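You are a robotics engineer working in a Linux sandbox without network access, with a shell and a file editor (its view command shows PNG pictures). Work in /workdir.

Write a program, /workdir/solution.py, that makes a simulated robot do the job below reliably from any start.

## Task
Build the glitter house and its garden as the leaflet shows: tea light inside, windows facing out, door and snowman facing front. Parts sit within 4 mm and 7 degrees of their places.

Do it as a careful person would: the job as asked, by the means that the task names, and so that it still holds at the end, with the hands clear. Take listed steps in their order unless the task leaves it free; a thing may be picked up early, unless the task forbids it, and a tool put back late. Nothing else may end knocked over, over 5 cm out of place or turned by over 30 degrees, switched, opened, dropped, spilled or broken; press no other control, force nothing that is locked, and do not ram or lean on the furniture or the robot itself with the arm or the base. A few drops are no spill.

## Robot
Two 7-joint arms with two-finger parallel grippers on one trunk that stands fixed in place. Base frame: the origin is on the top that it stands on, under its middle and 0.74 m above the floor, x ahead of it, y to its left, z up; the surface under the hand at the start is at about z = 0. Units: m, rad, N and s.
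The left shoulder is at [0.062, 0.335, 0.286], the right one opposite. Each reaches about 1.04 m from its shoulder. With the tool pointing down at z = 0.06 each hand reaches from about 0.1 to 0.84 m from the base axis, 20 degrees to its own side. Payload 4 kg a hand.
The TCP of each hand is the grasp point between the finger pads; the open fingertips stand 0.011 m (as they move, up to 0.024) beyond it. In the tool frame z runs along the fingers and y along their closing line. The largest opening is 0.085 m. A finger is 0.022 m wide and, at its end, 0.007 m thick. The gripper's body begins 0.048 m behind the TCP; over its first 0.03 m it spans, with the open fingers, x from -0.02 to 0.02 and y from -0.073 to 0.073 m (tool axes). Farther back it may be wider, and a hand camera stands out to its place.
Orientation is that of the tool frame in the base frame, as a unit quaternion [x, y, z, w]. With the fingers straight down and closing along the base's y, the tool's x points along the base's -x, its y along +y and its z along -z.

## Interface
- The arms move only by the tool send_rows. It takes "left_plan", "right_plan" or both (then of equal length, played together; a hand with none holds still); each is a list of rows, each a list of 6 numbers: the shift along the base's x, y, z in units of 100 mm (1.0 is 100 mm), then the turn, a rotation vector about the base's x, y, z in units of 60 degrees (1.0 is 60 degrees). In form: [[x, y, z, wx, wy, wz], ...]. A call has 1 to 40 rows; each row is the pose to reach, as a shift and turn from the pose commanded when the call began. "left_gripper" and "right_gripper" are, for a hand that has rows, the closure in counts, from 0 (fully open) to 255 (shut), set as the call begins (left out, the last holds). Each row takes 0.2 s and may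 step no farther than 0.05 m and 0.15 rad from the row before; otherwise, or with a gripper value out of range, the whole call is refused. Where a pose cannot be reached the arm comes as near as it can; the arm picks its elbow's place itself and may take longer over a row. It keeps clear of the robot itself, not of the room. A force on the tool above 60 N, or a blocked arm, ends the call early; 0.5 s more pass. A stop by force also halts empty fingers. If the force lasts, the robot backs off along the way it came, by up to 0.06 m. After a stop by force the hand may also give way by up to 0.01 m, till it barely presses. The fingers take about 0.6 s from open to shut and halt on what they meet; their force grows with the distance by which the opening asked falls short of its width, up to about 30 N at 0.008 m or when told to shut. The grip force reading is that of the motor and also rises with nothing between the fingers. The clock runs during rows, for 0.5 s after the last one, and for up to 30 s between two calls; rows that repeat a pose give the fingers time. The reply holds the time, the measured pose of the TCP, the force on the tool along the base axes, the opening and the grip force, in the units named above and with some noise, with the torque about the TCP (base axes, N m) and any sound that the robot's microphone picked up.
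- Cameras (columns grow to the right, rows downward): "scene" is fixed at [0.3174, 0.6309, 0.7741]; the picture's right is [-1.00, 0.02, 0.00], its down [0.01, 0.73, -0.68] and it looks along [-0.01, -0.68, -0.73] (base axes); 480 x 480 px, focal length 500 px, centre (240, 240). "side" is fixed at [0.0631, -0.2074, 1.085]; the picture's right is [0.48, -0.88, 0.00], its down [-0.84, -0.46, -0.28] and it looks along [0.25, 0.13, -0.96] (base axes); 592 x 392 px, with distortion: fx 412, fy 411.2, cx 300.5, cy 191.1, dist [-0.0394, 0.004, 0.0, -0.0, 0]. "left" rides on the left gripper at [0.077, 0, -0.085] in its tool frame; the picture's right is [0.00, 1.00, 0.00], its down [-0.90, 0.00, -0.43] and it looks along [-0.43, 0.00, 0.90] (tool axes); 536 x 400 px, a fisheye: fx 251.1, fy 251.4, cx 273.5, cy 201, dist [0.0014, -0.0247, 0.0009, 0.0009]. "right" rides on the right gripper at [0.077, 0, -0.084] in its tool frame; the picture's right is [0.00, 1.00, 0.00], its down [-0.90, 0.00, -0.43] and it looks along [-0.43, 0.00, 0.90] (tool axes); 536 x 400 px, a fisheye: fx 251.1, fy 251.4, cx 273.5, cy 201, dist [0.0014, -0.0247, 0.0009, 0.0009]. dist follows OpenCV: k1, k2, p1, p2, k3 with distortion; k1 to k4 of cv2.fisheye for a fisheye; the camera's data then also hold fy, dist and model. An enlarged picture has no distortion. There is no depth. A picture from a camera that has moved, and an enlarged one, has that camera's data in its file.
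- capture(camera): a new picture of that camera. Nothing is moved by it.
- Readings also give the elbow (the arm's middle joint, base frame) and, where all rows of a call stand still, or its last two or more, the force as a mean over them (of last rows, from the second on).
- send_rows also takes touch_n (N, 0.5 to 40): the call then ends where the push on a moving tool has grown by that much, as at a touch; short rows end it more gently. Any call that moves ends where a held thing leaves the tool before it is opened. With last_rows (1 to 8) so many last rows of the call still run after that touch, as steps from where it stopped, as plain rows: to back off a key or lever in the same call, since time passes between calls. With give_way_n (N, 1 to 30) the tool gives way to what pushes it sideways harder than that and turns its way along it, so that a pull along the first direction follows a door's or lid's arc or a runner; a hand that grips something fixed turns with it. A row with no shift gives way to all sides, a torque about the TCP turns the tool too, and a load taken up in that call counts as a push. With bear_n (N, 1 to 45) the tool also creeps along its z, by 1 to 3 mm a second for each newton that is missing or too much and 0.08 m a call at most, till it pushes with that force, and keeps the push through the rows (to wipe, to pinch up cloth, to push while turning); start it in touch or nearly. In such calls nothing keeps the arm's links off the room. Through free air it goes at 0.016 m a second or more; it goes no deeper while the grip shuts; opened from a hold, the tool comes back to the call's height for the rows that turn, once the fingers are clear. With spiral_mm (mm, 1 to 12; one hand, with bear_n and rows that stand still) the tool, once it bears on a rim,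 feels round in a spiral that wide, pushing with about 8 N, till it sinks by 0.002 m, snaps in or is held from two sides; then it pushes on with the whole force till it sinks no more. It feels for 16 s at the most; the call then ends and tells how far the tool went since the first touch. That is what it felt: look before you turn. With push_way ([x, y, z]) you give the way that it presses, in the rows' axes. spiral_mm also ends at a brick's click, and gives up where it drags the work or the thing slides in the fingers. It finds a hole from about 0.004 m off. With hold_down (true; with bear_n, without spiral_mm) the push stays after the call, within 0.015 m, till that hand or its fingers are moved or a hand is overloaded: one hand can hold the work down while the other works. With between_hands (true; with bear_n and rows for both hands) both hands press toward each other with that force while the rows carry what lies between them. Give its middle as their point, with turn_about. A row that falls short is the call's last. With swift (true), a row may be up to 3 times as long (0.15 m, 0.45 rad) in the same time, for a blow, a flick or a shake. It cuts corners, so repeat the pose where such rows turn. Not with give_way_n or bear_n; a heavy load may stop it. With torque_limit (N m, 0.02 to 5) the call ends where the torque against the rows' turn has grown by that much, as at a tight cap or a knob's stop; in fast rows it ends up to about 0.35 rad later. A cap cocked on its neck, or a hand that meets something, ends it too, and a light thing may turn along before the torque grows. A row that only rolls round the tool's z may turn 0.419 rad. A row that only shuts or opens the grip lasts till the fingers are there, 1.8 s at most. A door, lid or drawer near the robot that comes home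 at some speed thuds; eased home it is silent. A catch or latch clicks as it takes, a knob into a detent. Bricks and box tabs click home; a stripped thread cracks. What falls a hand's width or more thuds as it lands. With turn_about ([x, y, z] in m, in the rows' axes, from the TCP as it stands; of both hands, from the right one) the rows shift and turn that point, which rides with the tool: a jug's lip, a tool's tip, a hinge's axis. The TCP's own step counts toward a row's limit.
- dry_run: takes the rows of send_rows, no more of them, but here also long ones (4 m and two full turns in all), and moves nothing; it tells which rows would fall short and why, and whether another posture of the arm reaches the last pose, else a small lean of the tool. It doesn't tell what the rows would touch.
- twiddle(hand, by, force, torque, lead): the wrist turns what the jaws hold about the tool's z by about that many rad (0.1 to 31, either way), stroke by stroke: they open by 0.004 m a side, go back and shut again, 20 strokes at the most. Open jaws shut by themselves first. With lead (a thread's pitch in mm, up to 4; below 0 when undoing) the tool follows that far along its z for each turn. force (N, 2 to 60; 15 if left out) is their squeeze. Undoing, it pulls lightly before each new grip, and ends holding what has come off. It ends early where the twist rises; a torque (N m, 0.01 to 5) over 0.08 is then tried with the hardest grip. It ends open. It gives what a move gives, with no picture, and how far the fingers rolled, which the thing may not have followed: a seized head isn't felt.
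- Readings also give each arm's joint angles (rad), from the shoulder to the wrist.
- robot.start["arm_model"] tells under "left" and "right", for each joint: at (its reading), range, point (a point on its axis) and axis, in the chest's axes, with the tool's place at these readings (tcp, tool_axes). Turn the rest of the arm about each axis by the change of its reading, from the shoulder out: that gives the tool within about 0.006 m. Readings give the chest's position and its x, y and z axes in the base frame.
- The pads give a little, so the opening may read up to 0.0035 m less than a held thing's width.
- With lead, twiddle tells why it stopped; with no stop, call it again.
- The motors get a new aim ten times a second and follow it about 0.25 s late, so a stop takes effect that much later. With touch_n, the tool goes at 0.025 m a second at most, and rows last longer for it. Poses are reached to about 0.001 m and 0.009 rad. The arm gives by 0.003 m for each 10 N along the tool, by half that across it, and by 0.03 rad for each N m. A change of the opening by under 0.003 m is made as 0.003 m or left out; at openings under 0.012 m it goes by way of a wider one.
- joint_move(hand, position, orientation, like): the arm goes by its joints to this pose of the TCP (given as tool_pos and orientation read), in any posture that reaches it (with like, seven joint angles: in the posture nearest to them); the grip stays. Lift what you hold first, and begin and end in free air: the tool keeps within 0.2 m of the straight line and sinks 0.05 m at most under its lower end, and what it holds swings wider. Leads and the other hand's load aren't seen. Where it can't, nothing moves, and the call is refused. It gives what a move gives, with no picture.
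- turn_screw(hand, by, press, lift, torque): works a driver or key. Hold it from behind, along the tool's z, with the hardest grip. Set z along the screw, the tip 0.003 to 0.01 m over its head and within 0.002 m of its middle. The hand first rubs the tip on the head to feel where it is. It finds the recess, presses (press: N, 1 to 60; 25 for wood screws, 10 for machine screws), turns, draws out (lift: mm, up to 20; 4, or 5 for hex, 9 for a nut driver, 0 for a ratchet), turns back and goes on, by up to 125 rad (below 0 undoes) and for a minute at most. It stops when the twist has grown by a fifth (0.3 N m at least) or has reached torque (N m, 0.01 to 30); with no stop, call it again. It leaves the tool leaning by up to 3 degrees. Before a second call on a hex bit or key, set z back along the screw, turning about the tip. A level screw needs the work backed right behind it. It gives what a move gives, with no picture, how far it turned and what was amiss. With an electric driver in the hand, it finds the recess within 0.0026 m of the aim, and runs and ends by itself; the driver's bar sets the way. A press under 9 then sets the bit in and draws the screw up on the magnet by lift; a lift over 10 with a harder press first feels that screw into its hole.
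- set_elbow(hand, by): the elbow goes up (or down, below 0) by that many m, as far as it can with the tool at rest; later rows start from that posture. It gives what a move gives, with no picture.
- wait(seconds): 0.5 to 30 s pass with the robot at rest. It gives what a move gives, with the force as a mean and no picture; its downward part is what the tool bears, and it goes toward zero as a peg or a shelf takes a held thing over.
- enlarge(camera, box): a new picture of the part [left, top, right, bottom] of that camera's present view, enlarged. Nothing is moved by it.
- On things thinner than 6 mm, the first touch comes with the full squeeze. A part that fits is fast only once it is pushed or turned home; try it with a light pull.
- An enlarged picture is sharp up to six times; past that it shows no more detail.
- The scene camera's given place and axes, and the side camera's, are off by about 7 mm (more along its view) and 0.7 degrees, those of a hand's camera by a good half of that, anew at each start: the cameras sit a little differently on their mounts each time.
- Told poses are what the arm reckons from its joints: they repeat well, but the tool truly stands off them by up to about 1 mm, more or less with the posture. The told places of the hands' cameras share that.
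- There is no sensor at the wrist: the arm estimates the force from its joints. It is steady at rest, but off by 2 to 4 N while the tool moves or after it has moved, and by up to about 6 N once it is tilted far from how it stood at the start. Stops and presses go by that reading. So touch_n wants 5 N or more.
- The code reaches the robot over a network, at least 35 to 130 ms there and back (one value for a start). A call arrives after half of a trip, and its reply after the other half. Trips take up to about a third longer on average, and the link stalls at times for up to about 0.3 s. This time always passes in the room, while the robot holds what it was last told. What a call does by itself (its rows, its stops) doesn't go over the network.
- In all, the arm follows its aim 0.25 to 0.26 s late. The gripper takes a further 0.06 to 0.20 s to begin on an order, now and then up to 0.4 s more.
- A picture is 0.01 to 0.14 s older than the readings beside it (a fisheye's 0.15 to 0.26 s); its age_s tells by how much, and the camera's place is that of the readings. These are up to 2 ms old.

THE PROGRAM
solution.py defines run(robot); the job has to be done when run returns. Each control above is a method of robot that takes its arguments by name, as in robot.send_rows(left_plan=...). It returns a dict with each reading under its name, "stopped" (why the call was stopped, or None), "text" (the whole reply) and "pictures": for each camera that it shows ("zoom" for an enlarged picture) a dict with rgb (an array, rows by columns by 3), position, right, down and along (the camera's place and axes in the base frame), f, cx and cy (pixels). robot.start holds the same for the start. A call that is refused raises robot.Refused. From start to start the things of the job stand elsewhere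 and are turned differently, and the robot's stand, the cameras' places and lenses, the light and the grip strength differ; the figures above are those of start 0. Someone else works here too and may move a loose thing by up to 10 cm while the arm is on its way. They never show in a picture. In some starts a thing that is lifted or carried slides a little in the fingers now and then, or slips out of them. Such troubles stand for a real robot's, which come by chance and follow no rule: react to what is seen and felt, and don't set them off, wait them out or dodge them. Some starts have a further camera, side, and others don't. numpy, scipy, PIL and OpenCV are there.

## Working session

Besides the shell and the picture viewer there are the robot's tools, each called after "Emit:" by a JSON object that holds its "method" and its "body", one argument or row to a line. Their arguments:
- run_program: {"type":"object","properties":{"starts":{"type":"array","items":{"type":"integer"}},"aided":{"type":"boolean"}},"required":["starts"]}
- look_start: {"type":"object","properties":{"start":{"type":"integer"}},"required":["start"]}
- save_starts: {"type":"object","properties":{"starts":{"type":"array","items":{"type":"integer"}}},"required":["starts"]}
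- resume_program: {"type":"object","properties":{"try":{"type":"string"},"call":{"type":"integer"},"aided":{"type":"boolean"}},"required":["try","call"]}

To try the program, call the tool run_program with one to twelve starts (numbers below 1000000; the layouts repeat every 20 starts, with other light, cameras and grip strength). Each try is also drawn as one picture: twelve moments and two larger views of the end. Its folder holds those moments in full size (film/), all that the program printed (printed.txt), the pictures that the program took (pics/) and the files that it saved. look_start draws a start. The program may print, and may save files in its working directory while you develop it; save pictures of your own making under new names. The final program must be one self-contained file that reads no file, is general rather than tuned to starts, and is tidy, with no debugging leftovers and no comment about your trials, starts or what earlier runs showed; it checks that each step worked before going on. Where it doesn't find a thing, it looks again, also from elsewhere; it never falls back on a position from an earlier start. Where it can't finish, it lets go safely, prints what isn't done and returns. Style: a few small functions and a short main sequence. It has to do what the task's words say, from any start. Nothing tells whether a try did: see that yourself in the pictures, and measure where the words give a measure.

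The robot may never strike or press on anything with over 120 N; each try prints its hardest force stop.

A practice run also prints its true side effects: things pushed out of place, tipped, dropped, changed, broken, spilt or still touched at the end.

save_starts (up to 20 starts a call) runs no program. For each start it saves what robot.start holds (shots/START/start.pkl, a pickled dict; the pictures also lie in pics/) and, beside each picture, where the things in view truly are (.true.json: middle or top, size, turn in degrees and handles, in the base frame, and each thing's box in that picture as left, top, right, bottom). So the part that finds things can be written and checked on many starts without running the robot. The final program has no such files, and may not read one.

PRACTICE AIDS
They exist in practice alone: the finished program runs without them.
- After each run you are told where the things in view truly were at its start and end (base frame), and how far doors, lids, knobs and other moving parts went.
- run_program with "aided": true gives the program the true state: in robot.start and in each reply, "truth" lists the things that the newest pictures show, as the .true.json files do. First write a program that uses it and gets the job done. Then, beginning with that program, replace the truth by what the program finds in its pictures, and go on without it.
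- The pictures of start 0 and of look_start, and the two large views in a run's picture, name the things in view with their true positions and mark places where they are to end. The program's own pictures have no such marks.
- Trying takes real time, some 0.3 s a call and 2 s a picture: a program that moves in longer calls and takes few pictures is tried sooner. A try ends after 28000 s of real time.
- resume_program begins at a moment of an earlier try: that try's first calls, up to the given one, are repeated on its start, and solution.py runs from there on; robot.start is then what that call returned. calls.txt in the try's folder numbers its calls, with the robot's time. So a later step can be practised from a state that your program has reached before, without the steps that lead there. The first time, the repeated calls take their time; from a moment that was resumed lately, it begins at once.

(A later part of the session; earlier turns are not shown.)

```bash
cd /workdir; cat src/c_vision.py
```

```text
# ---------------------------------------------------------------- seeing

# For each colour: log(R/G) and log(B/G) under white light, their spreads, and the range of its brightness against the base's.
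COLOURS = np.float32([
    (0.04, -0.05, 0.09, 0.12, 0.36, 9),     # white
    (0.09, -0.10, 0.14, 0.14, 0.30, 9),     # cream
    (0.19, -0.16, 0.23, 0.14, 0.20, 9),     # beige
    (1.10, -0.08, 0.47, 0.22, 0.05, 9),     # red
    (0.58, -0.25, 0.19, 0.18, 0.05, 0.6),   # brick
    (-0.27, -0.58, 0.36, 0.25, 0.03, 9),    # green
    (-0.42, -0.18, 0.32, 0.16, 0.03, 9),    # teal
    (0.05, -0.04, 0.14, 0.17, 0.01, 0.42),  # black
    (0.27, -0.70, 0.16, 0.25, 0.30, 9),     # amber
    (0.67, -0.77, 0.17, 0.38, 0.03, 9),     # orange
    (0.37, -0.53, 0.18, 0.19, 0.05, 0.50),  # brown
    (0.24, -0.36, 0.12, 0.16, 0.15, 9),     # wood
    (0.34, -0.40, 0.12, 0.17, 0.05, 9),     # rack
    (0.01, 0.00, 0.12, 0.13, 0.01, 0.60),   # slot
    (0.07, -0.06, 0.16, 0.20, 0.01, 9),     # robot
    (0.19, -0.30, 0.10, 0.15, 0.05, 9),     # unknown, mostly the table
])
NEAR, FAR = (5, 3, 2, 1.5, 1, 0.8), (15, 10, 6, 3, 1.5, 1, 0.8)  # how far edges are looked for, round by round
SKEW = 25.0  # how far the boards, the leaflet and the tray may be turned from facing the robot


def lit(colour, upward):
    """The colours that faces show, by how far they point upward: brown is paler in the light from above."""
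    return np.where((colour == BROWN) & (upward > 0.75), WOOD, colour)


def likeness(rgb, colour, leeway=1.0):
    """How well white-balanced pixels fit a colour, from 0 to 1."""
    u, v, u_spread, v_spread, darkest, brightest = np.moveaxis(COLOURS[colour], -1, 0)
    r, g, b = np.moveaxis(np.log(rgb + 0.03), -1, 0)
    light = np.log(rgb @ np.float32([1, 1, 1]) / 3 + 1e-3)
    beyond = np.maximum(0, np.maximum(np.log(darkest) - light, light - np.log(brightest)))
    off = ((r - g - u) / u_spread) ** 2 + ((b - g - v) / v_spread) ** 2
    return np.exp(-0.5 * (off ** 2 + (beyond / 0.15) ** 2) / leeway ** 4)


class View:
    """An enlarged picture, the pose of its camera (T), which rides on a hand (local), and the robot's parts that may show in it."""

    def __init__(self, picture, arm, robot_parts=()):
        self.told, self.mount = arm.T, inv(arm.T) @ camera_pose(picture)
        self.local, self.arm, self.robot_parts = arm.T @ arm.correction, arm, list(robot_parts)
        self.raw, self.f, self.centre = picture["rgb"], picture["f"], np.array([picture["cx"], picture["cy"]])
        self.size = np.array(self.raw.shape[1::-1])

    T = property(lambda self: self.local @ self.mount)

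    def rgb(self, blur):
        return cv2.GaussianBlur(self.raw.astype(np.float32), (0, 0), blur) / np.float32(self.arm.white)

    def project(self, points):
        local = moved(inv(self.T), points)
        return local[..., :2] / np.maximum(local[..., 2:], 1e-3) * self.f + self.centre

    def rays(self, pixels):
        return unit(np.column_stack([(pixels - self.centre) / self.f, np.ones(len(pixels))]) @ self.T[:3, :3].T)

    def shows(self, pixels, border=0):
        return ((pixels >= border) & (pixels <= self.size - 1 - border)).all(-1)

    def scale(self, point):
        """Pixels to a mm at a point."""
        return self.f / norm(point - self.T[:3, 3])


def camera_pose(picture):
    axes = Rotation.from_matrix(np.column_stack([picture[k] for k in ("right", "down", "along")]))
    return frame(np.array(picture["position"]) * 1000, axes.as_matrix())


def visible_edges(view, thing, scene, most):
    """Rows of the thing's edges that should show in the view, their pixels and normals there, and the colours on both sides."""
    eye, rows = view.T[:3, 3], thing.shape.edges
    to_eye = moved(inv(thing.T), eye) - rows[:, :3]
    first, second = (np.sum(rows[:, k:k + 3] * to_eye, axis=1) > 0 for k in (6, 9))
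    rows = rows[(first != second) | (first & (np.sum(rows[:, 6:9] * rows[:, 9:], axis=1) < 0.7))]
    rows = rows[view.shows(view.project(moved(thing.T, rows[:, :3])), 6)]
    rows = rows[np.random.default_rng(0).permutation(len(rows))[:most]]
    points = moved(thing.T, rows[:, :3])
    pixels = view.project(points)
    normals = unit(view.project(moved(thing.T, rows[:, :3] + 0.1 * rows[:, 3:6])) - pixels)[:, ::-1] * (1, -1)
    rays = view.rays(np.vstack([pixels, pixels - 1.5 * normals, pixels + 1.5 * normals]))
    reach, colour, facing = (np.split(a, 3) for a in cast(eye, rays, [*scene, *view.robot_parts]))
    distance = norm(points - eye, axis=1)
    apart = np.abs(np.minimum(reach[1], 1e4) - np.minimum(reach[2], 1e4)) > 8
    keep = (reach[0] > distance - 0.8) & ((colour[1] != colour[2]) | (np.sum(facing[1] * facing[2], axis=1) < 0.7) | apart)
    for side in (1, 2):
        keep &= (colour[side] != ROBOT) | (reach[side] > distance + 5)
    return rows[keep], pixels[keep], normals[keep], colour[1][keep], colour[2][keep]


def match_edges(view, thing, scene, window, most=800):
    """Looks up to window mm across each visible edge for the step in the picture that fits its colours."""
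    rows, pixels, normals, before, after = visible_edges(view, thing, scene, most)
    points = rows[:, :3]
    if not len(points):
        return points, pixels, normals, np.zeros(0)
    span = max(2.0, window * view.scale(thing.middle()))
    step = max(0.5, span / 24)
    side = int(np.ceil(max(2.5, 2 * step) / step))
    offsets = np.arange(-np.ceil(span / step) - side, np.ceil(span / step) + side + 1) * step
    grid = (pixels[:, None] + normals[:, None] * offsets[:, None]).astype(np.float32)
    profile = cv2.remap(view.rgb(max(0.9, step)), grid[..., 0], grid[..., 1], cv2.INTER_CUBIC, borderMode=cv2.BORDER_REPLICATE)
    profile = np.maximum(profile, 0)
    slope = norm(np.gradient(profile, axis=1), axis=2)
    a, b = profile[:, :-2 * side], profile[:, 2 * side:]
    contrast = norm(a - b, axis=2) / (norm(a + b, axis=2) / 2 + 0.1)
    fits = np.ones_like(contrast)
    for here, own, other in ((a, before, after), (b, after, before)):
        fits *= np.where((own >= ROBOT)[:, None], 1 - 0.6 * likeness(here, other[:, None]), 0.25 + 0.75 * likeness(here, own[:, None]))
    left, mid, right = slope[:, side - 1:-side - 1], slope[:, side:-side], slope[:, side + 1:1 - side]
    quality = contrast / (contrast + 0.12) * fits * ((mid >= left) & (mid > right))
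    best = (quality * np.exp(-0.5 * (offsets[side:-side] / span) ** 2)).argmax(1)
    k = np.arange(len(points)), best
    fine = (right[k] - left[k]) / np.maximum(2 * (2 * mid[k] - left[k] - right[k]), 1e-9)
    found = offsets[side + best] + np.clip(fine, -0.5, 0.5) * step
    return points, pixels + normals * found[:, None], normals, quality[k]


def refine(views, free, scene, windows=(5, 2.5, 1.2, 0.6), loose=()):
    """Moves things, and loose cameras, till the edges of the models lie on those of the pictures.

    free: pairs of a thing and how far it may be off along and about its own axes; loose: the same for groups of views.
    Returns for each thing the share of its edges that were found where the model has them.
    """
    groups = [([thing], spread) for thing, spread in free] + list(loose)
    starts = [[member.local for member in members] for members, _ in groups]
    spread = np.concatenate([s for _, s in groups]).astype(float)
    active, x = np.flatnonzero(spread), np.zeros(len(spread))
    scene = list(scene) + [thing for thing, _ in free if thing not in scene]

    def misfit(x):
        for k, (members, _) in enumerate(groups):
            change = nudge(x[6 * k:6 * k + 6])
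            for member, start in zip(members, starts[k]):
                member.local = start @ change
        return np.concatenate([np.sum((v.project(moved(t.T, p)) - m) * n, axis=1) for v, t, (p, m, n, _) in matches])

    for window in (*windows, windows[-1]):
        matches = [(v, t, match_edges(v, t, scene, window)) for v in views for t, _ in free]
        quality = np.concatenate([m[3] for _, _, m in matches])
        scale = np.concatenate([np.full(len(m[3]), v.scale(t.middle())) for v, t, m in matches])
        error = misfit(x)
        jacobian = np.column_stack([(misfit(x + 1e-3 * np.eye(len(x))[k]) - error) / 1e-3 for k in active])
        step = np.zeros(len(active))
        for share in (1, 0.5, 0.35, 0.25, 0.25):
            tolerance = np.maximum(0.5, share * window * scale)
            weight = quality / (1 + ((error + jacobian @ step) / tolerance) ** 2) ** 2 / (tolerance + 1.5) ** 2
            step = -np.linalg.solve(jacobian.T * weight @ jacobian + np.diag(spread[active] ** -2),
                                    jacobian.T @ (weight * error) + x[active] / spread[active] ** 2)
        x[active] += step
        error = misfit(x)
    found = (np.abs(error) < np.maximum(1.0, 0.45 * scale)) & (quality > 0.1)
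    owner = np.concatenate([np.full(len(m[3]), [t for t, _ in free].index(t)) for _, t, m in matches])
    return [found[owner == k].sum() / (np.sum(owner == k) + 8) for k in range(len(free))]


def in_sight(thing, eye, scene, most=400):
    """Points on the thing's faces, their colours, and how squarely each is seen from the eye (0 if it is hidden)."""
    shape = thing.shape
    chances = 1 / np.bincount(shape.colours)[shape.colours]
    chosen = np.random.default_rng(0).choice(len(chances), most, p=chances / chances.sum())
    points, normals = moved(thing.T, shape.faces[chosen, :3]), shape.faces[chosen, 3:] @ thing.T[:3, :3].T
    rays = unit(points - eye)
    free = cast(eye, rays, scene)[0] > norm(points - eye, axis=1) - 0.01
    return points, lit(shape.colours[chosen], normals[:, 2]), free * np.maximum(0, -np.sum(normals * rays, axis=1))


def colour_at(view, points, colours, within=0.0):
    """How well the picture shows these colours at these points, or within some mm of them."""
    pixels = view.project(points)
    around = pixels + np.array([(0, 0), (1, 0), (0, 1), (-1, 0), (0, -1)])[:, None] * within * view.scale(points[0])
    u, v = np.moveaxis(np.round(np.clip(around, 0, view.size - 1)).astype(int), -1, 0)
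    return likeness(view.rgb(0.7)[v, u], colours).max(0) * view.shows(pixels)


def colour_fit(thing, views, scene):
    """How well the worst of the thing's colours shows where it should."""
    found, seen = np.zeros((2, len(COLOURS)))
    for view in views:
        points, colours, weights = in_sight(thing, view.T[:3, 3], scene + view.robot_parts)
        np.add.at(found, colours, weights * colour_at(view, points, colours, 1.0))
        np.add.at(seen, colours, weights)
    return min(found[seen > 12] / seen[seen > 12], default=0)


def turn_to_nose(head, views, scene):
    """Turns the head about its axis to where its nose shows, or else is hidden. Tells whether that was a large turn."""
    turns = np.arange(-180, 180)
    points = moved(head.T @ pose(yaw=90), lathe([(r, NOSE_HEIGHT) for r in (11.5, 13, 14.5)], len(turns)))
    votes = np.zeros(len(points))
    for view in views:
        eye = view.T[:3, 3]
        reach, colour, _ = cast(eye, unit(points - eye), scene + view.robot_parts)
        votes += ((reach > norm(points - eye, axis=1)) | (colour == ORANGE)) * (colour_at(view, points, ORANGE) - 0.2)
    best = turns[np.argmax(gaussian_filter1d(votes.reshape(3, -1).sum(0), 6, mode="wrap") - np.abs(turns) / 1000)]
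    head.T = head.T @ pose(yaw=best)
    return abs(best) > 5


def turn_to_windows(wall, views, scene):
    """Turns a wall that has the same outline upside down the way that its windows show. Tells whether it was turned."""
    before, shown = wall.T, colour_fit(wall, views, scene)
    wall.T = before @ wall.twin
    turned = shown < 0.3 and colour_fit(wall, views, scene) > shown + 0.25
    wall.T = wall.T if turned else before
    return turned


def fit(views, free, scene, *options):
    """As refine, but it also finds the nose or the windows of the last of the things, as its outline does not tell of them."""
    shares, thing = refine(views, free, scene, *options), free[-1][0]
    turn = turn_to_nose if ORANGE in thing.shape.colours else None if thing.twin is None else turn_to_windows
    if turn and turn(thing, views, scene):
        shares = refine(views, free, scene, *options)
    return shares


def has_slid(part, freedom, start, share, views, scene):
    """Whether a held part fits far better after a slide or a swing between the pads; if so, it is moved there."""
    pads, fits = part.carrier.T @ pose(z=fingertip(part.carrier.width) - 11), [(max(0.6, share + 0.12), part.T, False)]
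    for drop, swing in ((7, 0), (14, 0), (21, 0), (28, 0), (3, -9), (3, 9), (3, -18), (3, 18)):
        part.T = shifted(pads @ pose(pitch=swing) @ inv(pads) @ start, -drop * UP)
        fits.append((refine(views, [(part, freedom)], scene, (6, 4, 2, 1, 0.8))[0], part.T, True))
    _, part.T, slid = max(fits, key=lambda found: found[0])
    return slid


def track(views, free, scene, loose=()):
    """Follows things over a short way, or else a longer one. Returns one that does not show there, if there is one.

    A thing needs to show less if what it sits in is well seen.
    """
    members, (last, freedom) = [thing for thing, _ in free] + views, free[-1]
    before, start, held = [member.local for member in members], last.T, isinstance(last.carrier, Arm)
    for windows in (NEAR, FAR):
        shares = fit(views, free, scene, windows, loose)
        if held and windows is NEAR and shares[-1] < 0.85 and has_slid(last, freedom, start, shares[-1], views, scene):
            shares = fit(views, free, scene, windows, loose)
        seen = {thing: share for (thing, _), share in zip(free, shares)}
        missed = next((t for t in seen if seen[t] < (0.2 if seen.get(t.carrier, 0) > 0.5 else 0.42) and not t.faint), None)
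        if not missed:
            break
        for member, local in zip(members, before):
            member.local = local
    return missed


class Evidence:
    """Tells how much better a thing at some pose would explain the colours in the views than the rest of the scene does."""

    def __init__(self, thing, views, scene, ruled_out=()):
        self.middle, self.ruled_out = thing.shape.middle, ruled_out
        self.blocks = [t for t in scene + trunk() if t is not thing and t.name in ("leaflet", "tray", "trunk")]
        members = [thing] + [t for t in scene if t.rides_on(thing)]
        self.others = [t for t in scene if t not in members]
        places = [np.eye(4) if t is thing else t.pose_on(thing) for t in members]
        rows = np.vstack([np.column_stack([moved(T, t.shape.faces[:, :3]), t.shape.faces[:, 3:] @ T[:3, :3].T, t.shape.colours,
                                           np.full(len(t.shape.faces), t.shape.spacing ** 2)]) for t, T in zip(members, places)])
        often = np.sqrt(np.bincount(rows[:, 6].astype(int), rows[:, 7]))[rows[:, 6].astype(int)] / rows[:, 7]
        often[rows[:, 6] == RACK] *= 3
        rows = rows[np.random.default_rng(0).choice(len(rows), 1000, p=1 / often / np.sum(1 / often))]
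        self.points, self.normals = rows[:, :3].astype(np.float32), rows[:, 3:6].astype(np.float32)
        self.size = norm(self.points, axis=1).max()
        self.colours = rows[:, 6].astype(int)
        self.palette = np.union1d(self.colours, lit(self.colours, 1))
        self.maps = [(view, *self.study(view)) for view in views]

    def study(self, view):
        width, height = view.size // 4
        pixels = np.mgrid[:height, :width][::-1].reshape(2, -1).T * 4 + 1.5
        reach, colour, _ = cast(view.T[:3, 3], view.rays(pixels), self.others + view.robot_parts)
        colour = cv2.resize(colour.reshape(height, width).astype(np.uint8), view.size.tolist(), interpolation=cv2.INTER_NEAREST)
        rgb = view.rgb(0.7)
        table = rgb[(colour == UNKNOWN) & (likeness(rgb, UNKNOWN) > 0.02)][::10] + 0.03
        if len(table) > 3000:
            rgb *= np.exp([COLOURS[UNKNOWN, 0], 0, COLOURS[UNKNOWN, 1]]) / np.median(table / table[:, 1:2], axis=0)
        known = np.maximum(*(likeness(rgb, spread(colour, np.ones((5, 5)))) for spread in (cv2.erode, cv2.dilate)))
        own = np.array([likeness(rgb, c) for c in self.palette])
        return reach.reshape(height, width), self.gain(rgb, own - np.maximum(known, 0.5 * (1 - own)))

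    def gain(self, rgb, plain):
        return plain

    def hints(self, rng):
        """Places about where the views show the thing's colours, and the rest of the scene does not account for them."""
        places = [np.zeros((0, 2))]
        for view, reach, gain in self.maps:
            for colour in gain:
                v, u = rng.permutation(np.argwhere(colour > 0.5))[:300].T
                rays, eye = view.rays(np.column_stack([u, v])), view.T[:3, 3]
                behind = np.minimum(reach[v // 4, u // 4], eye[2] / np.maximum(-rays[:, 2], 0.01))
                distance = behind - rng.uniform(0, self.size, len(u))
                places.append(eye[:2] + rays[:, :2] * distance[:, None] + rng.normal(size=(len(u), 2)) * self.size / 5)
        return np.vstack(places)

    def weigh(self, poses, count=1000):
        """For each pose: the evidence summed over the views, and the most that it could be."""
        R, origin = poses[:, :3, :3].astype(np.float32), poses[:, None, :3, 3].astype(np.float32)
        points, normals = self.points[:count] @ R.transpose(0, 2, 1) + origin, self.normals[:count] @ R.transpose(0, 2, 1)
        total, most = np.zeros((2, len(poses)))
        for view, reach, gain in self.maps:
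            near = np.flatnonzero(view.shows(view.project(poses[:, :3, 3]), -self.size * view.scale(poses[:, :3, 3].mean(0)) - 40))
            pixels = view.project(points[near])
            n, m = np.nonzero(view.shows(pixels, 1))
            (u, v), n = (pixels[n, m].T + 0.5).astype(int), near[n]
            to_eye = view.T[:3, 3] - points[n, m]
            distance = norm(to_eye, axis=1)
            area = np.maximum(0, np.sum(normals[n, m] * to_eye, axis=1) / distance) * (distance < reach[v // 4, u // 4] + 2) / count
            colours = np.searchsorted(self.palette, lit(self.colours[m], normals[n, m, 2]))
            total += np.bincount(n, area * gain[colours, v, u], len(poses))
            most += np.bincount(n, area, len(poses))
        return total, most + 0.03

    def score(self, poses, count=1000):
        total, most = self.weigh(poses, count)
        middles = poses[:, :3, :3] @ self.middle + poses[:, :3, 3]
        barred = [*(norm(middles - place, axis=1) < 25 for place in self.ruled_out),
                  *(t.shape.solids[0].distance(moved(inv(t.T), middles)) < 8 for t in self.blocks)]
        return total / np.sqrt(most + 0.3) - np.any(barred, axis=0)

    def agreement(self, T):
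        return np.divide(*self.weigh(T[None]))[0]


class KeenEvidence(Evidence):
    """For a thing that has strayed: also weighs its edges against those that the rest of the scene does not account for."""

    def __init__(self, thing, views, scene, ruled_out=()):
        super().__init__(thing, views, scene, ruled_out)
        turns, blank = Rotation.random(150, random_state=0).as_matrix(), copy.copy(views[0])
        blank.robot_parts = []
        copies = [Thing("", thing.shape, blank.T @ frame(350 * UP, R) @ frame(-self.middle)) for R in turns]
        self.sides = -turns[:, 2]
        self.outlines = np.float32([np.resize(visible_edges(blank, one, [one], 600)[0], (100, 12))[:, :6] for one in copies])
        self.edge_maps = [self.study_edges(view) for view in views]

    def gain(self, rgb, plain):
        """Lets only a clearly wrong colour count against the thing, as it may lie in another light."""
        return np.maximum(plain, [likeness(rgb, colour, 1.5) - 1 for colour in self.palette])

    def study_edges(self, view):
        """For each second pixel: how far the scene is, and for three tolerances and eight directions how near an unknown edge is."""
        rgb = np.log(view.rgb(1.2)[::2, ::2] + 0.05)
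        pixels = np.mgrid[:len(rgb), :rgb.shape[1]][::-1].reshape(2, -1).T * 2
        reach, colour, normal = cast(view.T[:3, 3], view.rays(pixels), self.others + view.robot_parts)
        model = np.column_stack([colour, normal, np.minimum(reach, 2000) / 20]).reshape(*rgb.shape[:2], -1)
        known = (cv2.morphologyEx(model, cv2.MORPH_GRADIENT, np.ones((3, 3))).max(2) > 0.6) | (model[..., 0] == ROBOT)
        du, dv = cv2.Sobel(rgb, -1, 1, 0), cv2.Sobel(rgb, -1, 0, 1)
        edges = (cv2.Canny(np.int16(500 * du), np.int16(500 * dv), 60, 110, L2gradient=True) > 0) & ~known
        across = np.angle(np.sum((du + 1j * dv) ** 2, axis=2))
        gaps = [cv2.distanceTransform(np.uint8(~edges | (np.cos(across - k * np.pi / 4) < 0.7)), cv2.DIST_L2, 3) for k in range(8)]
        nears = [(np.exp(-(gap / tolerance) ** 2), tolerance) for tolerance in (6, 3, 1.5) for gap in gaps]
        gains = np.float16([near - cv2.GaussianBlur(near, (0, 0), 2.5 * tolerance) - 0.15 for near, tolerance in nears])
        return view, reach.reshape(known.shape), np.where(known, np.maximum(gains, 0), gains).reshape(3, 8, *known.shape)

    def score(self, poses, count=1000):
        R, origin = poses[:, :3, :3].transpose(0, 2, 1), poses[:, None, :3, 3]
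        total, most = np.zeros((2, len(poses)))
        for view, reach, gains in self.edge_maps:
            side = np.argmax((np.sum(R * (view.T[:3, 3] - origin), axis=2) - self.middle) @ self.sides.T, axis=1)
            rows = self.outlines[side, :count // 3 + 10]
            points = rows[..., :3] @ R + origin
            pixels = view.project(points)
            n, m = np.nonzero(view.shows(pixels, 2))
            along = view.project(points + rows[..., 3:] @ R)[n, m] - pixels[n, m]
            way = np.round(np.arctan2(along[:, 0], -along[:, 1]) * 8 / np.pi).astype(int) % 8
            u, v = (pixels[n, m].T + 1).astype(int) // 2
            free = (norm(points[n, m] - view.T[:3, 3], axis=1) < reach[v, u] + 6) / rows.shape[1]
            total += np.bincount(n, free * gains[(count > 80) + (count > 250), way, v, u], len(poses))
            most += np.bincount(n, free, len(poses))
        return super().score(poses, count) + 1.5 * total / np.sqrt(most + 0.6)


def set_down(shape, rotations, places, scene):
    """Poses that put the shape's middle over the places, resting on the table or on a board."""
    poses = np.tile(np.eye(4), (len(places), 1, 1))
    poses[:, :3, :3], poses[:, :2, 3] = rotations, places - (rotations @ shape.middle)[:, :2]
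    points = shape.outline @ rotations.transpose(0, 2, 1) + poses[:, None, :3, 3]
    floor = np.zeros(points.shape[:2])
    for board in (t for t in scene if t.name in BOARDS):
        size, local = board_size(board), moved(inv(board.T), points)
        floor = np.where((np.abs(local[..., :2]) < size[:2] - 3).all(-1), size[2] + points[..., 2] - local[..., 2], floor)
    poses[:, 2, 3] = (floor - points[..., 2]).max(1)
    return poses


def varied_best(poses, scores, shape, count):
    """Indices of the best poses, with no more than a few of them alike in place and attitude."""
    order = np.argsort(-scores)
    cells = np.round(np.column_stack([(poses[:, :2, :3] @ shape.middle + poses[:, :2, 3]) / 60, poses[:, 2, 2] * 1.4]))
    taken = Counter()
    ranks = [taken.update([cell]) or taken[cell] for cell in map(tuple, cells[order])]
    return order[np.argsort(np.array(ranks) > 3 + count / 15, kind="stable")[:count]]


def search(thing, evidence, low, high):
    """The poses that fit the evidence best, with the thing's middle between the corners low and high."""
    rng, shape, standing = np.random.default_rng(0), thing.shape, thing.rests is None
    below, thorough = [] if standing else evidence.others, isinstance(evidence, KeenEvidence)

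    def attitudes(n):
        yaws, spins = rng.uniform(-1, 1, (2, n))
        tilts, rolls = np.zeros((2, n)) if standing else np.array(thing.rests)[rng.integers(len(thing.rests), size=n)].T
        leaning = rng.random(n) < 0.25 * (not standing)
        tilts, rolls = np.where(leaning, rng.uniform(-130, 130, n), tilts), np.where(leaning & (spins > 0), 360, rolls)
        turns = np.column_stack([yaws * (SKEW if standing else 180) - 90, tilts, spins * rolls])
        return Rotation.from_euler("ZXZ", turns, True).as_matrix()

    def first_guesses():
        places = rng.uniform(low, high, (int(np.clip(np.prod(np.subtract(high, low)), 4000, 24000)), 2))
        if len(hints) and not standing:
            places[len(places) // 3:] = rng.choice(hints, len(places) - len(places) // 3)
        guesses = set_down(shape, attitudes(len(places)), places, below)
        return guesses, evidence.score(guesses, 30 + 30 * standing)

    hints = evidence.hints(rng)
    hints = hints[((hints > low) & (hints < high)).all(1)]
    poses, scores = map(np.concatenate, zip(*(first_guesses() for _ in range(1 + 7 * thorough))))
    lifts = np.zeros(len(poses))  # it may rest on something else than a board, or have sunk into a slot
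    for parents, children, step, count in ((300, 12, 1, 60), (100, 25, 0.7, 100), (50, 30, 0.5, 150), (24, 30, 0.35, 200),
                                           (16, 30, 0.2, 300), (12, 30, 0.12, 400), (12, 30, 0.06, 400)):
        chosen = np.repeat(varied_best(poses, scores, shape, parents * (1 + 5 * thorough)), children)
        poses, vary = poses[chosen], (np.arange(len(chosen)) % children > 0)[:, None] * step
        turns = rng.normal(size=(len(poses), 3)) * vary * ((0, 0, 9) if standing else (8, 8, 25))
        rotations = Rotation.from_rotvec(turns, degrees=True).as_matrix() @ poses[:, :3, :3]
        anew = (rng.random(len(poses)) < vary[:, 0] - 0.4) | standing & (rotations[:, 1, 0] > -np.cos(np.radians(SKEW)))
        rotations[anew] = attitudes(anew.sum())
        places = (poses[:, :2, :3] @ shape.middle + poses[:, :2, 3]) + rng.normal(size=(len(poses), 2)) * vary * (4 + shape.radius / 8)
        poses = set_down(shape, rotations, np.clip(places, low, high), below)
        lifts = lifts[chosen] + rng.normal(size=len(poses)) * vary[:, 0] * 6 * (thorough and not standing)
        poses[:, 2, 3] += lifts
        scores = evidence.score(poses, count * (1 + standing)) - np.abs(lifts) / 300
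        best = scores.reshape(-1, children).argmax(1) + np.arange(0, len(poses), children)
        poses, scores, lifts = poses[best], scores[best], lifts[best]
    poses = np.array([*poses, *(T for T in thing.slots() if np.array_equal(np.clip(T[:2, 3], low, high), T[:2, 3]))])
    return poses[np.argsort(-evidence.score(poses))]


def distinct(poses, shape):
    """The poses that differ from all before them."""
    marks = poses[:, :3, :3] @ (shape.middle + 10 * UP) + poses[:, :3, 3]
    return [T for k, T in enumerate(poses) if not k or norm(marks[:k] - marks[k], axis=1).min() > 3]


def balance_white(arm, views, base=None):
    """Takes a camera's white from the base's top or, while that is unknown, from the coolest of its bright pixels."""
    pixels, samples = np.mgrid[:530:6, :530:6].reshape(2, -1).T, []
    for view in views:
        shown = pixels
        if base:
            _, colour, normal = cast(view.T[:3, 3], view.rays(pixels), [base, *view.robot_parts])
            shown = pixels[(colour == WHITE) & (normal[:, 2] > 0.9)]
        samples.append(view.raw[shown[:, 1], shown[:, 0]].astype(float))
    samples = np.vstack(samples)
    if not base:
        samples = samples[samples.min(1) >= np.percentile(samples.min(1), 90)]
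        samples = samples[samples[:, 2] / samples[:, 0] >= np.median(samples[:, 2] / samples[:, 0])]
    arm.white = np.median(samples, axis=0)
```

```bash
cd /workdir; cat src/d_robot.py src/e_routes.py
```

```text
# ---------------------------------------------------------------- the robot

DOWN = pose(pitch=180)
UPPER_ARM, FOREARM, WRIST, OPEN = 420.0, 314.0, 310.0, 85.6
ELBOW_UP = [-0.17, 0.2, 0, 1.55, 0, 1.4, -1.4]  # joint angles, rad


@lru_cache(None)
def hand_shape(gap):
    inner, tip, knuckle = gap / 2, fingertip(gap), 62 + gap * 0.155

    def level(z, half_width, y0, y1):
        return box((-half_width, half_width), (y0, y1), (z,))

    finger = [np.vstack([level(tip, 11, inner, inner + 7), level(tip - 6.5, 11.5, inner, inner + 12.5),
                         level(tip - 39, 12.5, inner, inner + 12.5)]),
              np.vstack([level(tip - 39, 19, inner + 1, inner + 18), level(tip - 46, 19, inner, inner + 31), level(-60, 19, 5, 25)]),
              np.vstack([level(tip - 46, 14, inner + 10, inner + 31), level(gap * 0.3 - 60, 14, knuckle - 15, knuckle),
                         level(-92, 14, 20, knuckle), level(-110, 14, 20, 40)])]
    body = [np.vstack([level(-48, 19, -20, 20), level(-97, 32, -38, 38)]), lathe([(39, -97), (39, -135), (47, -160), (47, -350)], 12),
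            box((-56, -30), (-16, 16), (-121, -82)), box((30, 88), (-15, 15), (-125, -89)), box((30, 82), (-46, 46), (-172, -133))]
    return Shape([(ROBOT, p) for p in finger + [f * (1, -1, 1) for f in finger] + body], 14)


def pads_shape(gap):
    """The finger pads as their own camera sees them."""
    tip = fingertip(gap)
    pad = np.array([(x, y, z) for x, y in ((-11, 0), (9, 0), (11, 1.2), (11, 7.5), (-11, 7.5)) for z in (-37.5, 0)])
    finger = [(BLACK, pad), (ROBOT, box((-12, 12), (7, 14), (-45, -5))), (ROBOT, box((-19, 19), (-1, 20), (-70, -35)))]
    return Shape([(colour, (p + (0, gap / 2, tip)) * (1, side, 1)) for colour, p in finger for side in (1, -1)], 1.5)


@lru_cache(None)
def trunk():
    columns = [lathe([(48, 0), (48, 200), (55, 290), (40, 345)], 16, (60, y)) for y in (-331, 331)]
    mast = [lathe([(45, 0), (45, 90)], 12), box((-130, 60), (-28, 28), (90, 135)), box((-130, 25), (-22, 22), (135, 700))]
    return [Thing("trunk", Shape([(ROBOT, p)], 5)) for p in columns + mast]


def tool_pose(x, y, z, yaw, pitch):
    """At yaw 0 the hand's camera looks away from the robot; pitch lifts its gaze."""
    return pose(x, y, z, yaw, -pitch) @ DOWN


class Arm:
    """One arm with its gripper and camera."""

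    def __init__(self, robot, side):
        self.robot, self.side, self.sign = robot, side, 1 if side == "left" else -1
        self.shoulder = np.add(robot.start["chest position"], robot.start["arm_model"][side]["point"][1]) * 1000
        self.read(robot.start)
        self.lens = robot.start["pictures"][side]
        self.mount = inv(self.T) @ camera_pose(self.lens)
        self.correction, self.white, self.width = np.eye(4), np.full(3, 200.0), OPEN
        self.home = tool_pose(450, 400 * self.sign, 330, -90 * self.sign, 0)

    def read(self, reply):
        position, turn, gap, elbow = (np.array(reply[f"{self.side}_{k}"]) for k in ("tool_pos", "orientation", "finger_gap", "elbow"))
        self.T = frame(position * 1000, Rotation.from_quat(turn).as_matrix())
        self.gap, self.elbow = float(np.clip(gap * 1000, 0, OPEN)), elbow * 1000
        return reply["stopped"]

    def call(self, control, **arguments):
        try:
            return getattr(self.robot, control)(**arguments)
        except self.robot.Refused as refusal:
            raise Trouble(f"{control} was refused: {refusal}") from refusal

    def links(self, T, elbow):
        return Shape([(ROBOT, rod(moved(T, -WRIST * UP), elbow, 48)), (ROBOT, rod(elbow, self.shoulder, 55))], 30)

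    def parts(self):
        return [Thing("hand", hand_shape(round(self.gap)), self.T), Thing("links", self.links(self.T, self.elbow))]

    def waypoint(self, T):
        """Position, lean and yaw of a pose, and the twist of the wrist there. The yaw never wraps within the wrist's range."""
        lean = unit(np.cross(-UP, T[:3, 2]))[:2] * angle(-UP, T[:3, 2])
        x, y, _ = T[:3, 1] @ nudge(np.r_[0, 0, 0, lean, 0])[:3, :3]
        ahead, left, _ = moved(T, -WRIST * UP) - self.shoulder
        neutral = np.degrees(np.arctan2(left, ahead)) + 180
        twist = (np.degrees(np.arctan2(-x, y)) - neutral + 180) % 360 - 180
        return np.r_[T[:3, 3], lean, neutral + twist], twist

    def raised_elbow(self, T):
        to_wrist = moved(T, -WRIST * UP) - self.shoulder
        along = min(UPPER_ARM, (UPPER_ARM ** 2 - FOREARM ** 2 + to_wrist @ to_wrist) / (2 * norm(to_wrist)))
        up = unit(UP - unit(to_wrist) * unit(to_wrist)[2])
        return self.shoulder + unit(to_wrist) * along + up * np.sqrt(max(0, UPPER_ARM ** 2 - along ** 2))

    def strain(self, T):
        """How near a pose is to the limits of the arm, which lie at 1."""
        wrist = moved(T, -WRIST * UP)
        bend = angle(unit(wrist - self.raised_elbow(T)), T[:3, 2])
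        behind_mast = 1 - max(wrist[0] + 70, wrist[1] * self.sign - 60) / 120
        return max(abs(self.waypoint(T)[1]) / 155, bend / 112, abs(norm(wrist - self.shoulder) - 480) / 228, behind_mast)

    def effort(self, T):
        strain = self.strain(T)
        return (max(0, strain - 0.6) * 12) ** 2 + norm(T[:2, 3] - self.home[:2, 3]) / 150 if strain < 1 else np.inf

    def line(self, start, goal, step=46):
        """Poses from start (left out) to goal, a row apart."""
        a, b = self.waypoint(start)[0], self.waypoint(goal)[0]
        count = int(max(norm((b - a)[:3]) / step, (1.6 * norm((b - a)[3:5]) + abs(b - a)[5]) / 8.2)) + 1
        return [nudge(np.r_[w[:5], 0]) @ pose(yaw=w[5]) @ DOWN for w in np.linspace(a, b, count + 1)[1:]]

    def rows(self, poses):
        rows, turn = [], np.zeros(3)
        for T in poses:
            short = Rotation.from_matrix(T[:3, :3] @ self.T[:3, :3].T).as_rotvec()
            turn = min(short, short - 2 * np.pi * unit(short), key=lambda way: norm(way - turn))
            rows.append([*((T[:3, 3] - self.T[:3, 3]) / 100).tolist(), *(turn * 3 / np.pi).tolist()])
        return rows

    def reaches(self, poses):
        rows = self.rows(poses)[::-1][::len(poses) // 40 + 1][::-1]
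        try:
            return "fall short" not in self.call("dry_run", **{f"{self.side}_plan": rows})["text"]
        except Trouble:
            return False

    def follow(self, poses, gap=None, **options):
        """Moves through the poses and rests at the last. Returns why it stopped early, if it did."""
        poses = [*poses, poses[-1]]
        if gap is not None:
            options[f"{self.side}_gripper"] = int(np.clip(round(255 * (1 - gap / OPEN)), 0, 255))
        while poses:
            count = next((k for k, T in enumerate(poses) if k == 40 or turn_between(self.T, T) > 170), len(poses))
            stopped = self.read(self.call("send_rows", **{f"{self.side}_plan": self.rows(poses[:count])}, **options))
            if stopped:
                return stopped
            if norm(self.T[:3, 3] - poses[count - 1][:3, 3]) > 8 or turn_between(self.T, poses[count - 1]) > 4:
                return "the arm fell short"
            poses = poses[count:]
        return None

    def go(self, poses, gap=None):
        stopped = self.follow(poses, gap)
        if stopped:
            raise Trouble(stopped)

    def glide(self, goal, step=12):
        self.go(self.line(self.T, goal, step))

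    def drag(self, poses, force):
        """Follows the poses at whatever height the fingertips bear down with the force."""
        self.follow([self.T] * 6, bear_n=force)
        self.follow([self.T] * 2 + [shifted(T, UP * (self.T - T)[2, 3]) for T in poses], bear_n=force)

    def fingers(self, gap):
        stopped = self.follow([self.T] * 3, gap)
        if stopped and self.gap < gap - 6:
            raise Trouble(stopped)

    def holds(self, part):
        """Shuts the fingers as hard as the part can bear, and tells whether they halt on it."""
        asked = max(0, self.width - part.squeeze)
        self.follow([self.T] * 3, asked)
        return self.gap > asked + 1.2

    def reset_posture(self):
        position, turn = self.home[:3, 3] / 1000, Rotation.from_matrix(self.home[:3, :3]).as_quat()
        self.read(self.call("joint_move", hand=self.side, position=position.tolist(), orientation=turn.tolist(), like=ELBOW_UP))

    def camera(self):
        return self.T @ self.mount

    def picture(self, point, radius):
        """An enlarged picture of what lies within the radius of a point."""
        x, y, z = moved(inv(self.camera()), point)
        half = np.clip(np.arctan2(radius, norm((x, y, z))) * self.lens["f"], 16, 130)
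        centre = unit(np.array([x, y])) * np.arctan2(np.hypot(x, y), z) * self.lens["f"] + (self.lens["cx"], self.lens["cy"])
        centre = np.clip(centre, half, np.array(self.lens["rgb"].shape[1::-1]) - half)
        return self.call("enlarge", camera=self.side, box=[int(v) for v in (*centre - half, *centre + half)])["pictures"]["zoom"]

    def locate_camera(self):
        """Finds where the camera truly sits on the hand, by the open fingers."""
        view, pads = View(self.picture(self.T[:3, 3], 50), self), Thing("pads", pads_shape(self.gap), self.T)
        balance_white(self, [view])
        refine([view], [(pads, np.zeros(6))], [], (12, 8, 4, 2, 1, 0.6), [([view], (6, 6, 6, 0, 0, 0))])
        self.correction = inv(view.told) @ view.local


# ---------------------------------------------------------------- finding ways

CRUISE, MARGIN, BACK_OFF = 175.0, 20.0, 60.0
SAG = 35.0  # room left under a load, which may slide or swing down between the pads


def best_first(options, *penalties):
    """The options, given as (cost, option), by rising cost; the slow penalties are added only where they matter."""
    queue = sorted((cost, k, 0, option) for k, (cost, option) in enumerate(options))
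    while queue and queue[0][0] < np.inf:
        cost, k, stage, option = heapq.heappop(queue)
        if stage == len(penalties):
            yield option
        else:
            heapq.heappush(queue, (cost + penalties[stage](option), k, stage + 1, option))


class Hand:
    """An arm's hand at some opening, with what it holds (a shape and its pose in the hand), among obstacles."""

    def __init__(self, arm, gap, obstacles, load=None):
        self.arm, self.obstacles = arm, [(t.shape, inv(t.T)) for t in obstacles]
        self.bodies = [(hand_shape(round(gap)), np.eye(4))] + [load] * bool(load)

    def clearance(self, T, limit=MARGIN):
        limit = min(limit, self.lowest(T))
        for (body, local), (shape, back) in itertools.product(self.bodies, self.obstacles):
            there, small = back @ T @ local, shape.radius < min(100, body.radius)
            limit = body.distance(shape, inv(there), limit) if small else shape.distance(body, there, limit)
        return limit

    def lowest(self, T):
        return min(moved(T @ local, body.outline)[:, 2].min() for body, local in self.bodies)

    def passes(self, poses, margin):
        return all(self.arm.strain(T) < 1.05 for T in poses) and all(self.clearance(T, margin) >= margin for T in poses)

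    def ways_out(self, T, height=CRUISE):
        """Poses at a height that can be reached straight from T, without coming closer to anything."""
        rise, margin = height - self.lowest(T), min(8, self.clearance(T) - 0.7)
        if rise < 1:
            yield T
            return
        back = -T[:3, 2]
        for way in (back, UP, back + UP, *(2 * UP + pose(yaw=yaw)[:3, 0] for yaw in range(0, 360, 45))):
            goal = shifted(T, way / max(way[2], 0.4) * rise)
            if self.passes(self.arm.line(T, goal, 10), margin):
                yield goal

    def retreat(self, T):
        """The direction in which to back away from T."""
        way = (next(self.ways_out(T), shifted(T, UP)) - T)[:3, 3]
        return unit(way) if way.any() else -T[:3, 2]

    def low_routes(self, start, goal):
        """Straight ways across for a load, no higher than it needs."""
        line = self.arm.line
        for height in range(65, 206, 35):
            a, b = (next(self.ways_out(T, height), None) for T in (start, goal))
            if a is not None and b is not None:
                across = line(a, b, 25)
                if self.passes([a, *across], MARGIN) and self.passes([shifted(T, -SAG * UP) for T in (a, *across)], 10):
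                    yield line(start, a, 22) + across + line(b, goal, 22)

    def routes(self, start, goal):
        """Ways from start to goal: out of the tight place, across, and in."""
        if len(self.bodies) > 1:
            yield from self.low_routes(start, goal)
        rng, line = np.random.default_rng(0), self.arm.line
        outs, ins = (list(itertools.islice(self.ways_out(T), 2)) for T in (start, goal))
        for attempt in range(40 * bool(outs and ins)):
            a, b = outs[attempt // 2 % len(outs)], ins[attempt % len(ins)]
            across = line(a, b)
            if attempt >= 4:
                via = shifted(across[rng.integers(len(across))], rng.uniform((-60, -120, 0), (160, 120, 100)))
                across = line(a, via) + line(via, b)
            if self.passes([a, *across], min(self.clearance(a), self.clearance(b)) - 1):
                yield line(start, a, 22) + across + line(b, goal, 22)

    def approach(self, T):
        """A route to where the hand stands back from T, or None."""
        if next(self.ways_out(T), None) is None:
            return None
        return next(self.routes(self.arm.T, shifted(T, self.retreat(T) * BACK_OFF)), None)
```

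```bash
cd /workdir; cat src/f_finding.py
```

```text
# ---------------------------------------------------------------- looking for things

TOUR = [(450, 400, 330, 270, 0), (330, 0, 250, 230, 0), (220, 30, 250, 140, 10), (330, 130, 250, 50, 0),
        (190, 200, 300, 35, 30), (330, 470, 300, 110, 0), (240, 330, 320, 190, 15)]
TABLE_TOP = (0, -620), (620, 620)
WOBBLE = np.array([1, 1, 1, 0.2, 0.2, 0.2])  # how far a camera may be off its told pose


class Cell:
    """The two arms, and the things that they have found."""

    def __init__(self, robot):
        self.arms = [Arm(robot, "left"), Arm(robot, "right")]
        self.table = Thing("table", Shape([(UNKNOWN, box((-50, 800), (-900, 900), (-20, 0)))]))
        self.base = Thing("base", base_shape())
        self.racks = [Thing("wall rack", rack_shape(WALL_SLOTS)), Thing("tree rack", rack_shape(TREE_SLOTS))]
        for rack in self.racks:
            rack.faint = True
        self.parts = kit(self.base, *self.racks)
        self.scene, self.lost = [], None

    def other(self, arm):
        return self.arms[arm is self.arms[0]]

    def load(self, arm):
        return next((part for part in self.parts if part.carrier is arm), None)

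    def obstacles(self, arm, *but):
        other = self.other(arm)
        return [t for t in self.scene if t.carrier is not arm and t not in but] + trunk() + other.parts() * (other not in but)

    def hand(self, arm, gap=None):
        load = self.load(arm)
        return Hand(arm, gap or arm.gap, self.obstacles(arm), load and (load.shape, load.local))

    def rise(self, arm):
        """Takes a hand up out of a tight place, as far as the arm goes."""
        hand = self.hand(arm)
        goal = next(hand.ways_out(shifted(arm.T, 5 * UP)), shifted(arm.T, UP * (CRUISE - hand.lowest(arm.T))))
        arm.follow(arm.line(arm.T, goal, 20))

    def travel(self, arm, goal, gap=None):
        """Takes a hand to a pose if there is a clear way, and tells whether there was."""
        if gap and gap > arm.gap + 5 and self.hand(arm, gap).clearance(arm.T, 10) < 10:
            self.rise(arm)
        route = next((r for r in itertools.islice(self.hand(arm, gap).routes(arm.T, goal), 8) if arm.reaches(r)), None)
        if route:
            arm.go(route, gap)
        return bool(route)

    def park(self, *arms):
        """Takes free hands home, the higher one first."""
        def away(arm):
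            return self.load(arm) is None and norm(arm.T - arm.home) > 3

        arms = sorted(filter(away, arms), key=lambda arm: -arm.T[2, 3])
        for arm in arms:
            self.travel(arm, arm.home)
        for arm in arms:
            if away(arm) and not self.travel(arm, arm.home):
                self.rise(arm)
            if away(arm) or norm(arm.elbow - arm.raised_elbow(arm.home)) > 70:
                arm.reset_posture()

    def view(self, arm, point, radius):
        return View(arm.picture(point, radius), arm, [p for a in self.arms for p in a.parts()] + trunk())

    def tour(self):
        """Wide views of the whole table."""
        views = []
        for arm in self.arms:
            self.park(self.other(arm))
            for x, y, z, yaw, pitch in TOUR * (self.load(arm) is None):
                if self.travel(arm, tool_pose(x, y * arm.sign, z, yaw * arm.sign, pitch), OPEN):
                    views.append(self.view(arm, moved(arm.camera(), np.array([0, -100, 300])), 400))
        return views

    def face(self, thing, arms, unlike=(), hidden_by=(), axis=None, headroom=0):
        """Takes a free hand to where its camera sees most of a thing, and returns its arm.

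        It looks from another side than the cameras at the poses unlike, if it can along a level axis,
        and so that its own fingers leave some headroom over the thing in view.
        """
        middle, options = thing.middle(), []
        screens = [t for t in self.scene if t.name != thing.name and t.carrier not in self.arms] + [thing, *hidden_by, *trunk()]
        for azimuth, slope, farther in itertools.product(range(0, 360, 20), (20, 38, 52, 63), (0, 100)):
            toward = pose(yaw=azimuth, pitch=slope)[:3, 2]
            eye = middle + toward * (230 + farther + thing.shape.radius)
            seen = np.mean(in_sight(thing, eye, screens, 150)[2])
            amiss = farther / 5 + sum(max(0, 75 - angle(toward, unit(T[:3, 3] - middle))) for T in unlike)
            if axis is not None:
                amiss += (min(angle(unit(toward[:2]), way * unit(axis[:2])) for way in (1, -1)) / 11) ** 2
            for arm, aside in itertools.product([a for a in arms if self.load(a) is None], (0, -25, 25)):
                T = tool_pose(*eye, azimuth + 180 + aside, slope - 33 + headroom * slope / 500) @ frame(-arm.mount[:3, 3])
                way = norm((arm.waypoint(T)[0] - arm.waypoint(arm.T)[0]) / (50, 50, 50, 15, 15, 15))
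                awkward = arm.effort(T) + abs(aside) / 3 + abs(slope - 42) / 4
                options.append((-40 * np.log(seen + 0.005) + amiss + way + awkward, (arm, T)))

        def crowding(option):
            arm, T = option
            if Hand(arm, OPEN, [*self.obstacles(arm), *hidden_by]).clearance(T, 25) < 25:
                return np.inf
            links = arm.links(T, arm.raised_elbow(T))
            return 2 * (15 - min((links.distance(t.shape, t.T, 15) for t in hidden_by), default=15))

        for arm, T in itertools.islice(best_first(options, crowding), 40):
            self.park(self.other(arm))
            if self.travel(arm, T, OPEN):
                return arm
        raise Trouble(f"no place to see the {thing.name} from")

    def look_at(self, thing, margin, unlike=()):
        return self.view(self.face(thing, self.arms, [view.T for view in unlike]), thing.middle(), thing.shape.radius + margin)

    def check(self, thing, views):
        """Fits a thing, and what it sits on, to views; it has to be about where it was thought to be."""
        carrier = [(thing.carrier, (2, 2, 0.5, 0, 0, 1))] if isinstance(thing.carrier, Thing) else []
        free = carrier + [(thing, np.multiply(thing.freedom, 0.15 if carrier else 0.3))]
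        if track(views, free, self.scene, [([view], WOBBLE) for view in views[1:]]):
            raise Lost(thing)

    def spot(self, thing, views, region=TABLE_TOP, ruled_out=(), kind=Evidence):
        """Puts a thing where it fits the views best, and tells how well its colours agree."""
        self.scene += [t for t in (thing, *self.parts) if (t is thing or t.rides_on(thing)) and t not in self.scene]
        evidence = kind(thing, views, self.scene, ruled_out)
        thing.T = search(thing, evidence, *region)[0]
        return evidence.agreement(thing.T)

    def with_riders(self, thing):
        """What to fit so that a thing moves as one with all that sits in it."""
        return [(t, np.zeros(6)) for t in self.scene if t.carrier is thing] + [(thing, thing.freedom)]

    def fit_closely(self, thing, views, kind):
        """Fits a thing to views of it from near its present place, and tells whether its edges and colours are there."""
        place, cameras, fits = thing.middle()[:2], [view.local for view in views], []
        for T in [thing.T, *distinct(search(thing, kind(thing, views, self.scene), place - 14, place + 14), thing.shape)[:3]]:
            thing.T = T
            edges = max(fit(views, self.with_riders(thing), self.scene, (5, 2.5, 1.2, 0.6), [([v], WOBBLE) for v in views]))
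            fits.append((edges, colour_fit(thing, views, self.scene), thing.T))
            for view, camera in zip(views, cameras):
                view.local = camera
        edges, colours, thing.T = max(fits, key=lambda found: found[0] + found[1] / 3)
        shown, whole = (sum(len(visible_edges(view, thing, scene, 800)[0]) for view in views) for scene in (self.scene, [thing]))
        doubt = 0.35 * (1 - shown / (whole + 1)) * (kind is KeenEvidence)  # a shadow can pass for a half hidden thing
        return edges > 0.66 + doubt and colours > 0.15

    def examine(self, thing, kind=Evidence):
        """Tells whether a thing is about where it was spotted, by a close look from two sides."""
        spotted, views = thing.T, []
        for _ in range(2):
            views.append(self.look_at(thing, 22, views))
            found = self.fit_closely(thing, views, kind)
            if not found:
                thing.T = spotted
        return found

    def find(self, thing, views, region=TABLE_TOP):
        """Looks closely at the likeliest places in the views till the thing is found."""
        ruled_out, kind = [], KeenEvidence if thing.rests else Evidence
        for _ in range(3):
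            self.spot(thing, views, region, ruled_out, kind)
            if self.examine(thing, kind):
                thing.settle()
                return True
            ruled_out.append(thing.middle())
        return False

    def find_again(self, thing):
        """Looks for a thing in what it sat in, round its last place, and then all over the table."""
        for arm in filter(self.load, self.arms):
            self.travel(arm, arm.home)
        if isinstance(thing.carrier, Thing):
            self.find_again(thing.carrier)
            if self.examine(thing):
                return thing.settle()
        self.lost, last, near = thing, thing.T, (thing.middle()[:2] - 140, thing.middle()[:2] + 140)
        thing.put(last)
        first = self.look_at(thing, 140)
        if not self.find(thing, [first, self.look_at(thing, 140, [first])], near) and not self.find(thing, self.tour()):
            thing.put(last)
            raise Trouble(f"the {thing.name} is nowhere to be seen")
        self.lost = None

    def calibrate(self, views):
        """Finds the base, and by it each camera's white and how it is truly turned on the hand."""
        groups = [(arm, [view for view in views if view.arm is arm]) for arm in self.arms]
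        cameras = [(own, (0, 0, 0, 0.5, 0.5, 0.5)) for _, own in groups]
        self.spot(self.base, views)
        for windows in ((12, 8, 4, 2), (2, 1, 0.6)):
            share, = refine(views, [(self.base, (20, 20, 0, 0, 0, 5))], self.scene, windows, cameras)
        if share < 0.5:
            return False
        for arm, own in groups:
            balance_white(arm, own, self.base)
            arm.correction = inv(own[0].told) @ own[0].local
        return True

    def mark(self, thing, views, region=TABLE_TOP):
        """Notes roughly where a thing stands that is only to be kept clear of."""
        if self.spot(thing, views, region) < 0.25:
            self.scene.remove(thing)
        else:
            refine(views, [(thing, (30, 40, 0, 0, 0, 12))], self.scene, (40, 20, 10, 5))

    def find_base(self):
        """Tours the table till the base is found, and returns the views."""
        for _ in range(2):
            views, self.scene = self.tour(), []
            for arm in self.arms:
                balance_white(arm, [view for view in views if view.arm is arm])
            leaflet, tray = Thing("leaflet", leaflet_shape()), Thing("tray", tray_shape())
            self.mark(leaflet, views)
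            if self.calibrate(views):
                self.mark(tray, views, ((0, -850), (620, 850)))
                tray.shape = Shape([(UNKNOWN, box((-141, 141), (-123, 123), (0, 70)))], 10)
                wall = pose(max(self.base.T[0, 3] + 350, leaflet.T[0, 3] + 228))
                self.scene.append(Thing("room wall", Shape([(CREAM, box((0, 50), (-900, 900), (0, 700)))]), wall))
                return views
        raise Trouble("the base is nowhere to be seen")

    def survey(self):
        for arm in self.arms:
            arm.locate_camera()
            arm.glide(shifted(arm.T, UP * (330 - arm.T[2, 3])), 46)
            arm.reset_posture()
        views = self.find_base()
        for rack in reversed(self.racks):
            if self.spot(rack, views) < 0.12:
                self.find_again(rack)
            refine(views, self.with_riders(rack), self.scene, (8, 4, 2, 1))
        loose = sorted((part for part in self.parts if part.carrier is None), key=lambda part: -part.shape.radius)
        for part in loose:
            self.spot(part, views)
        for part in loose:
            if not self.examine(part):
                self.find_again(part)
```

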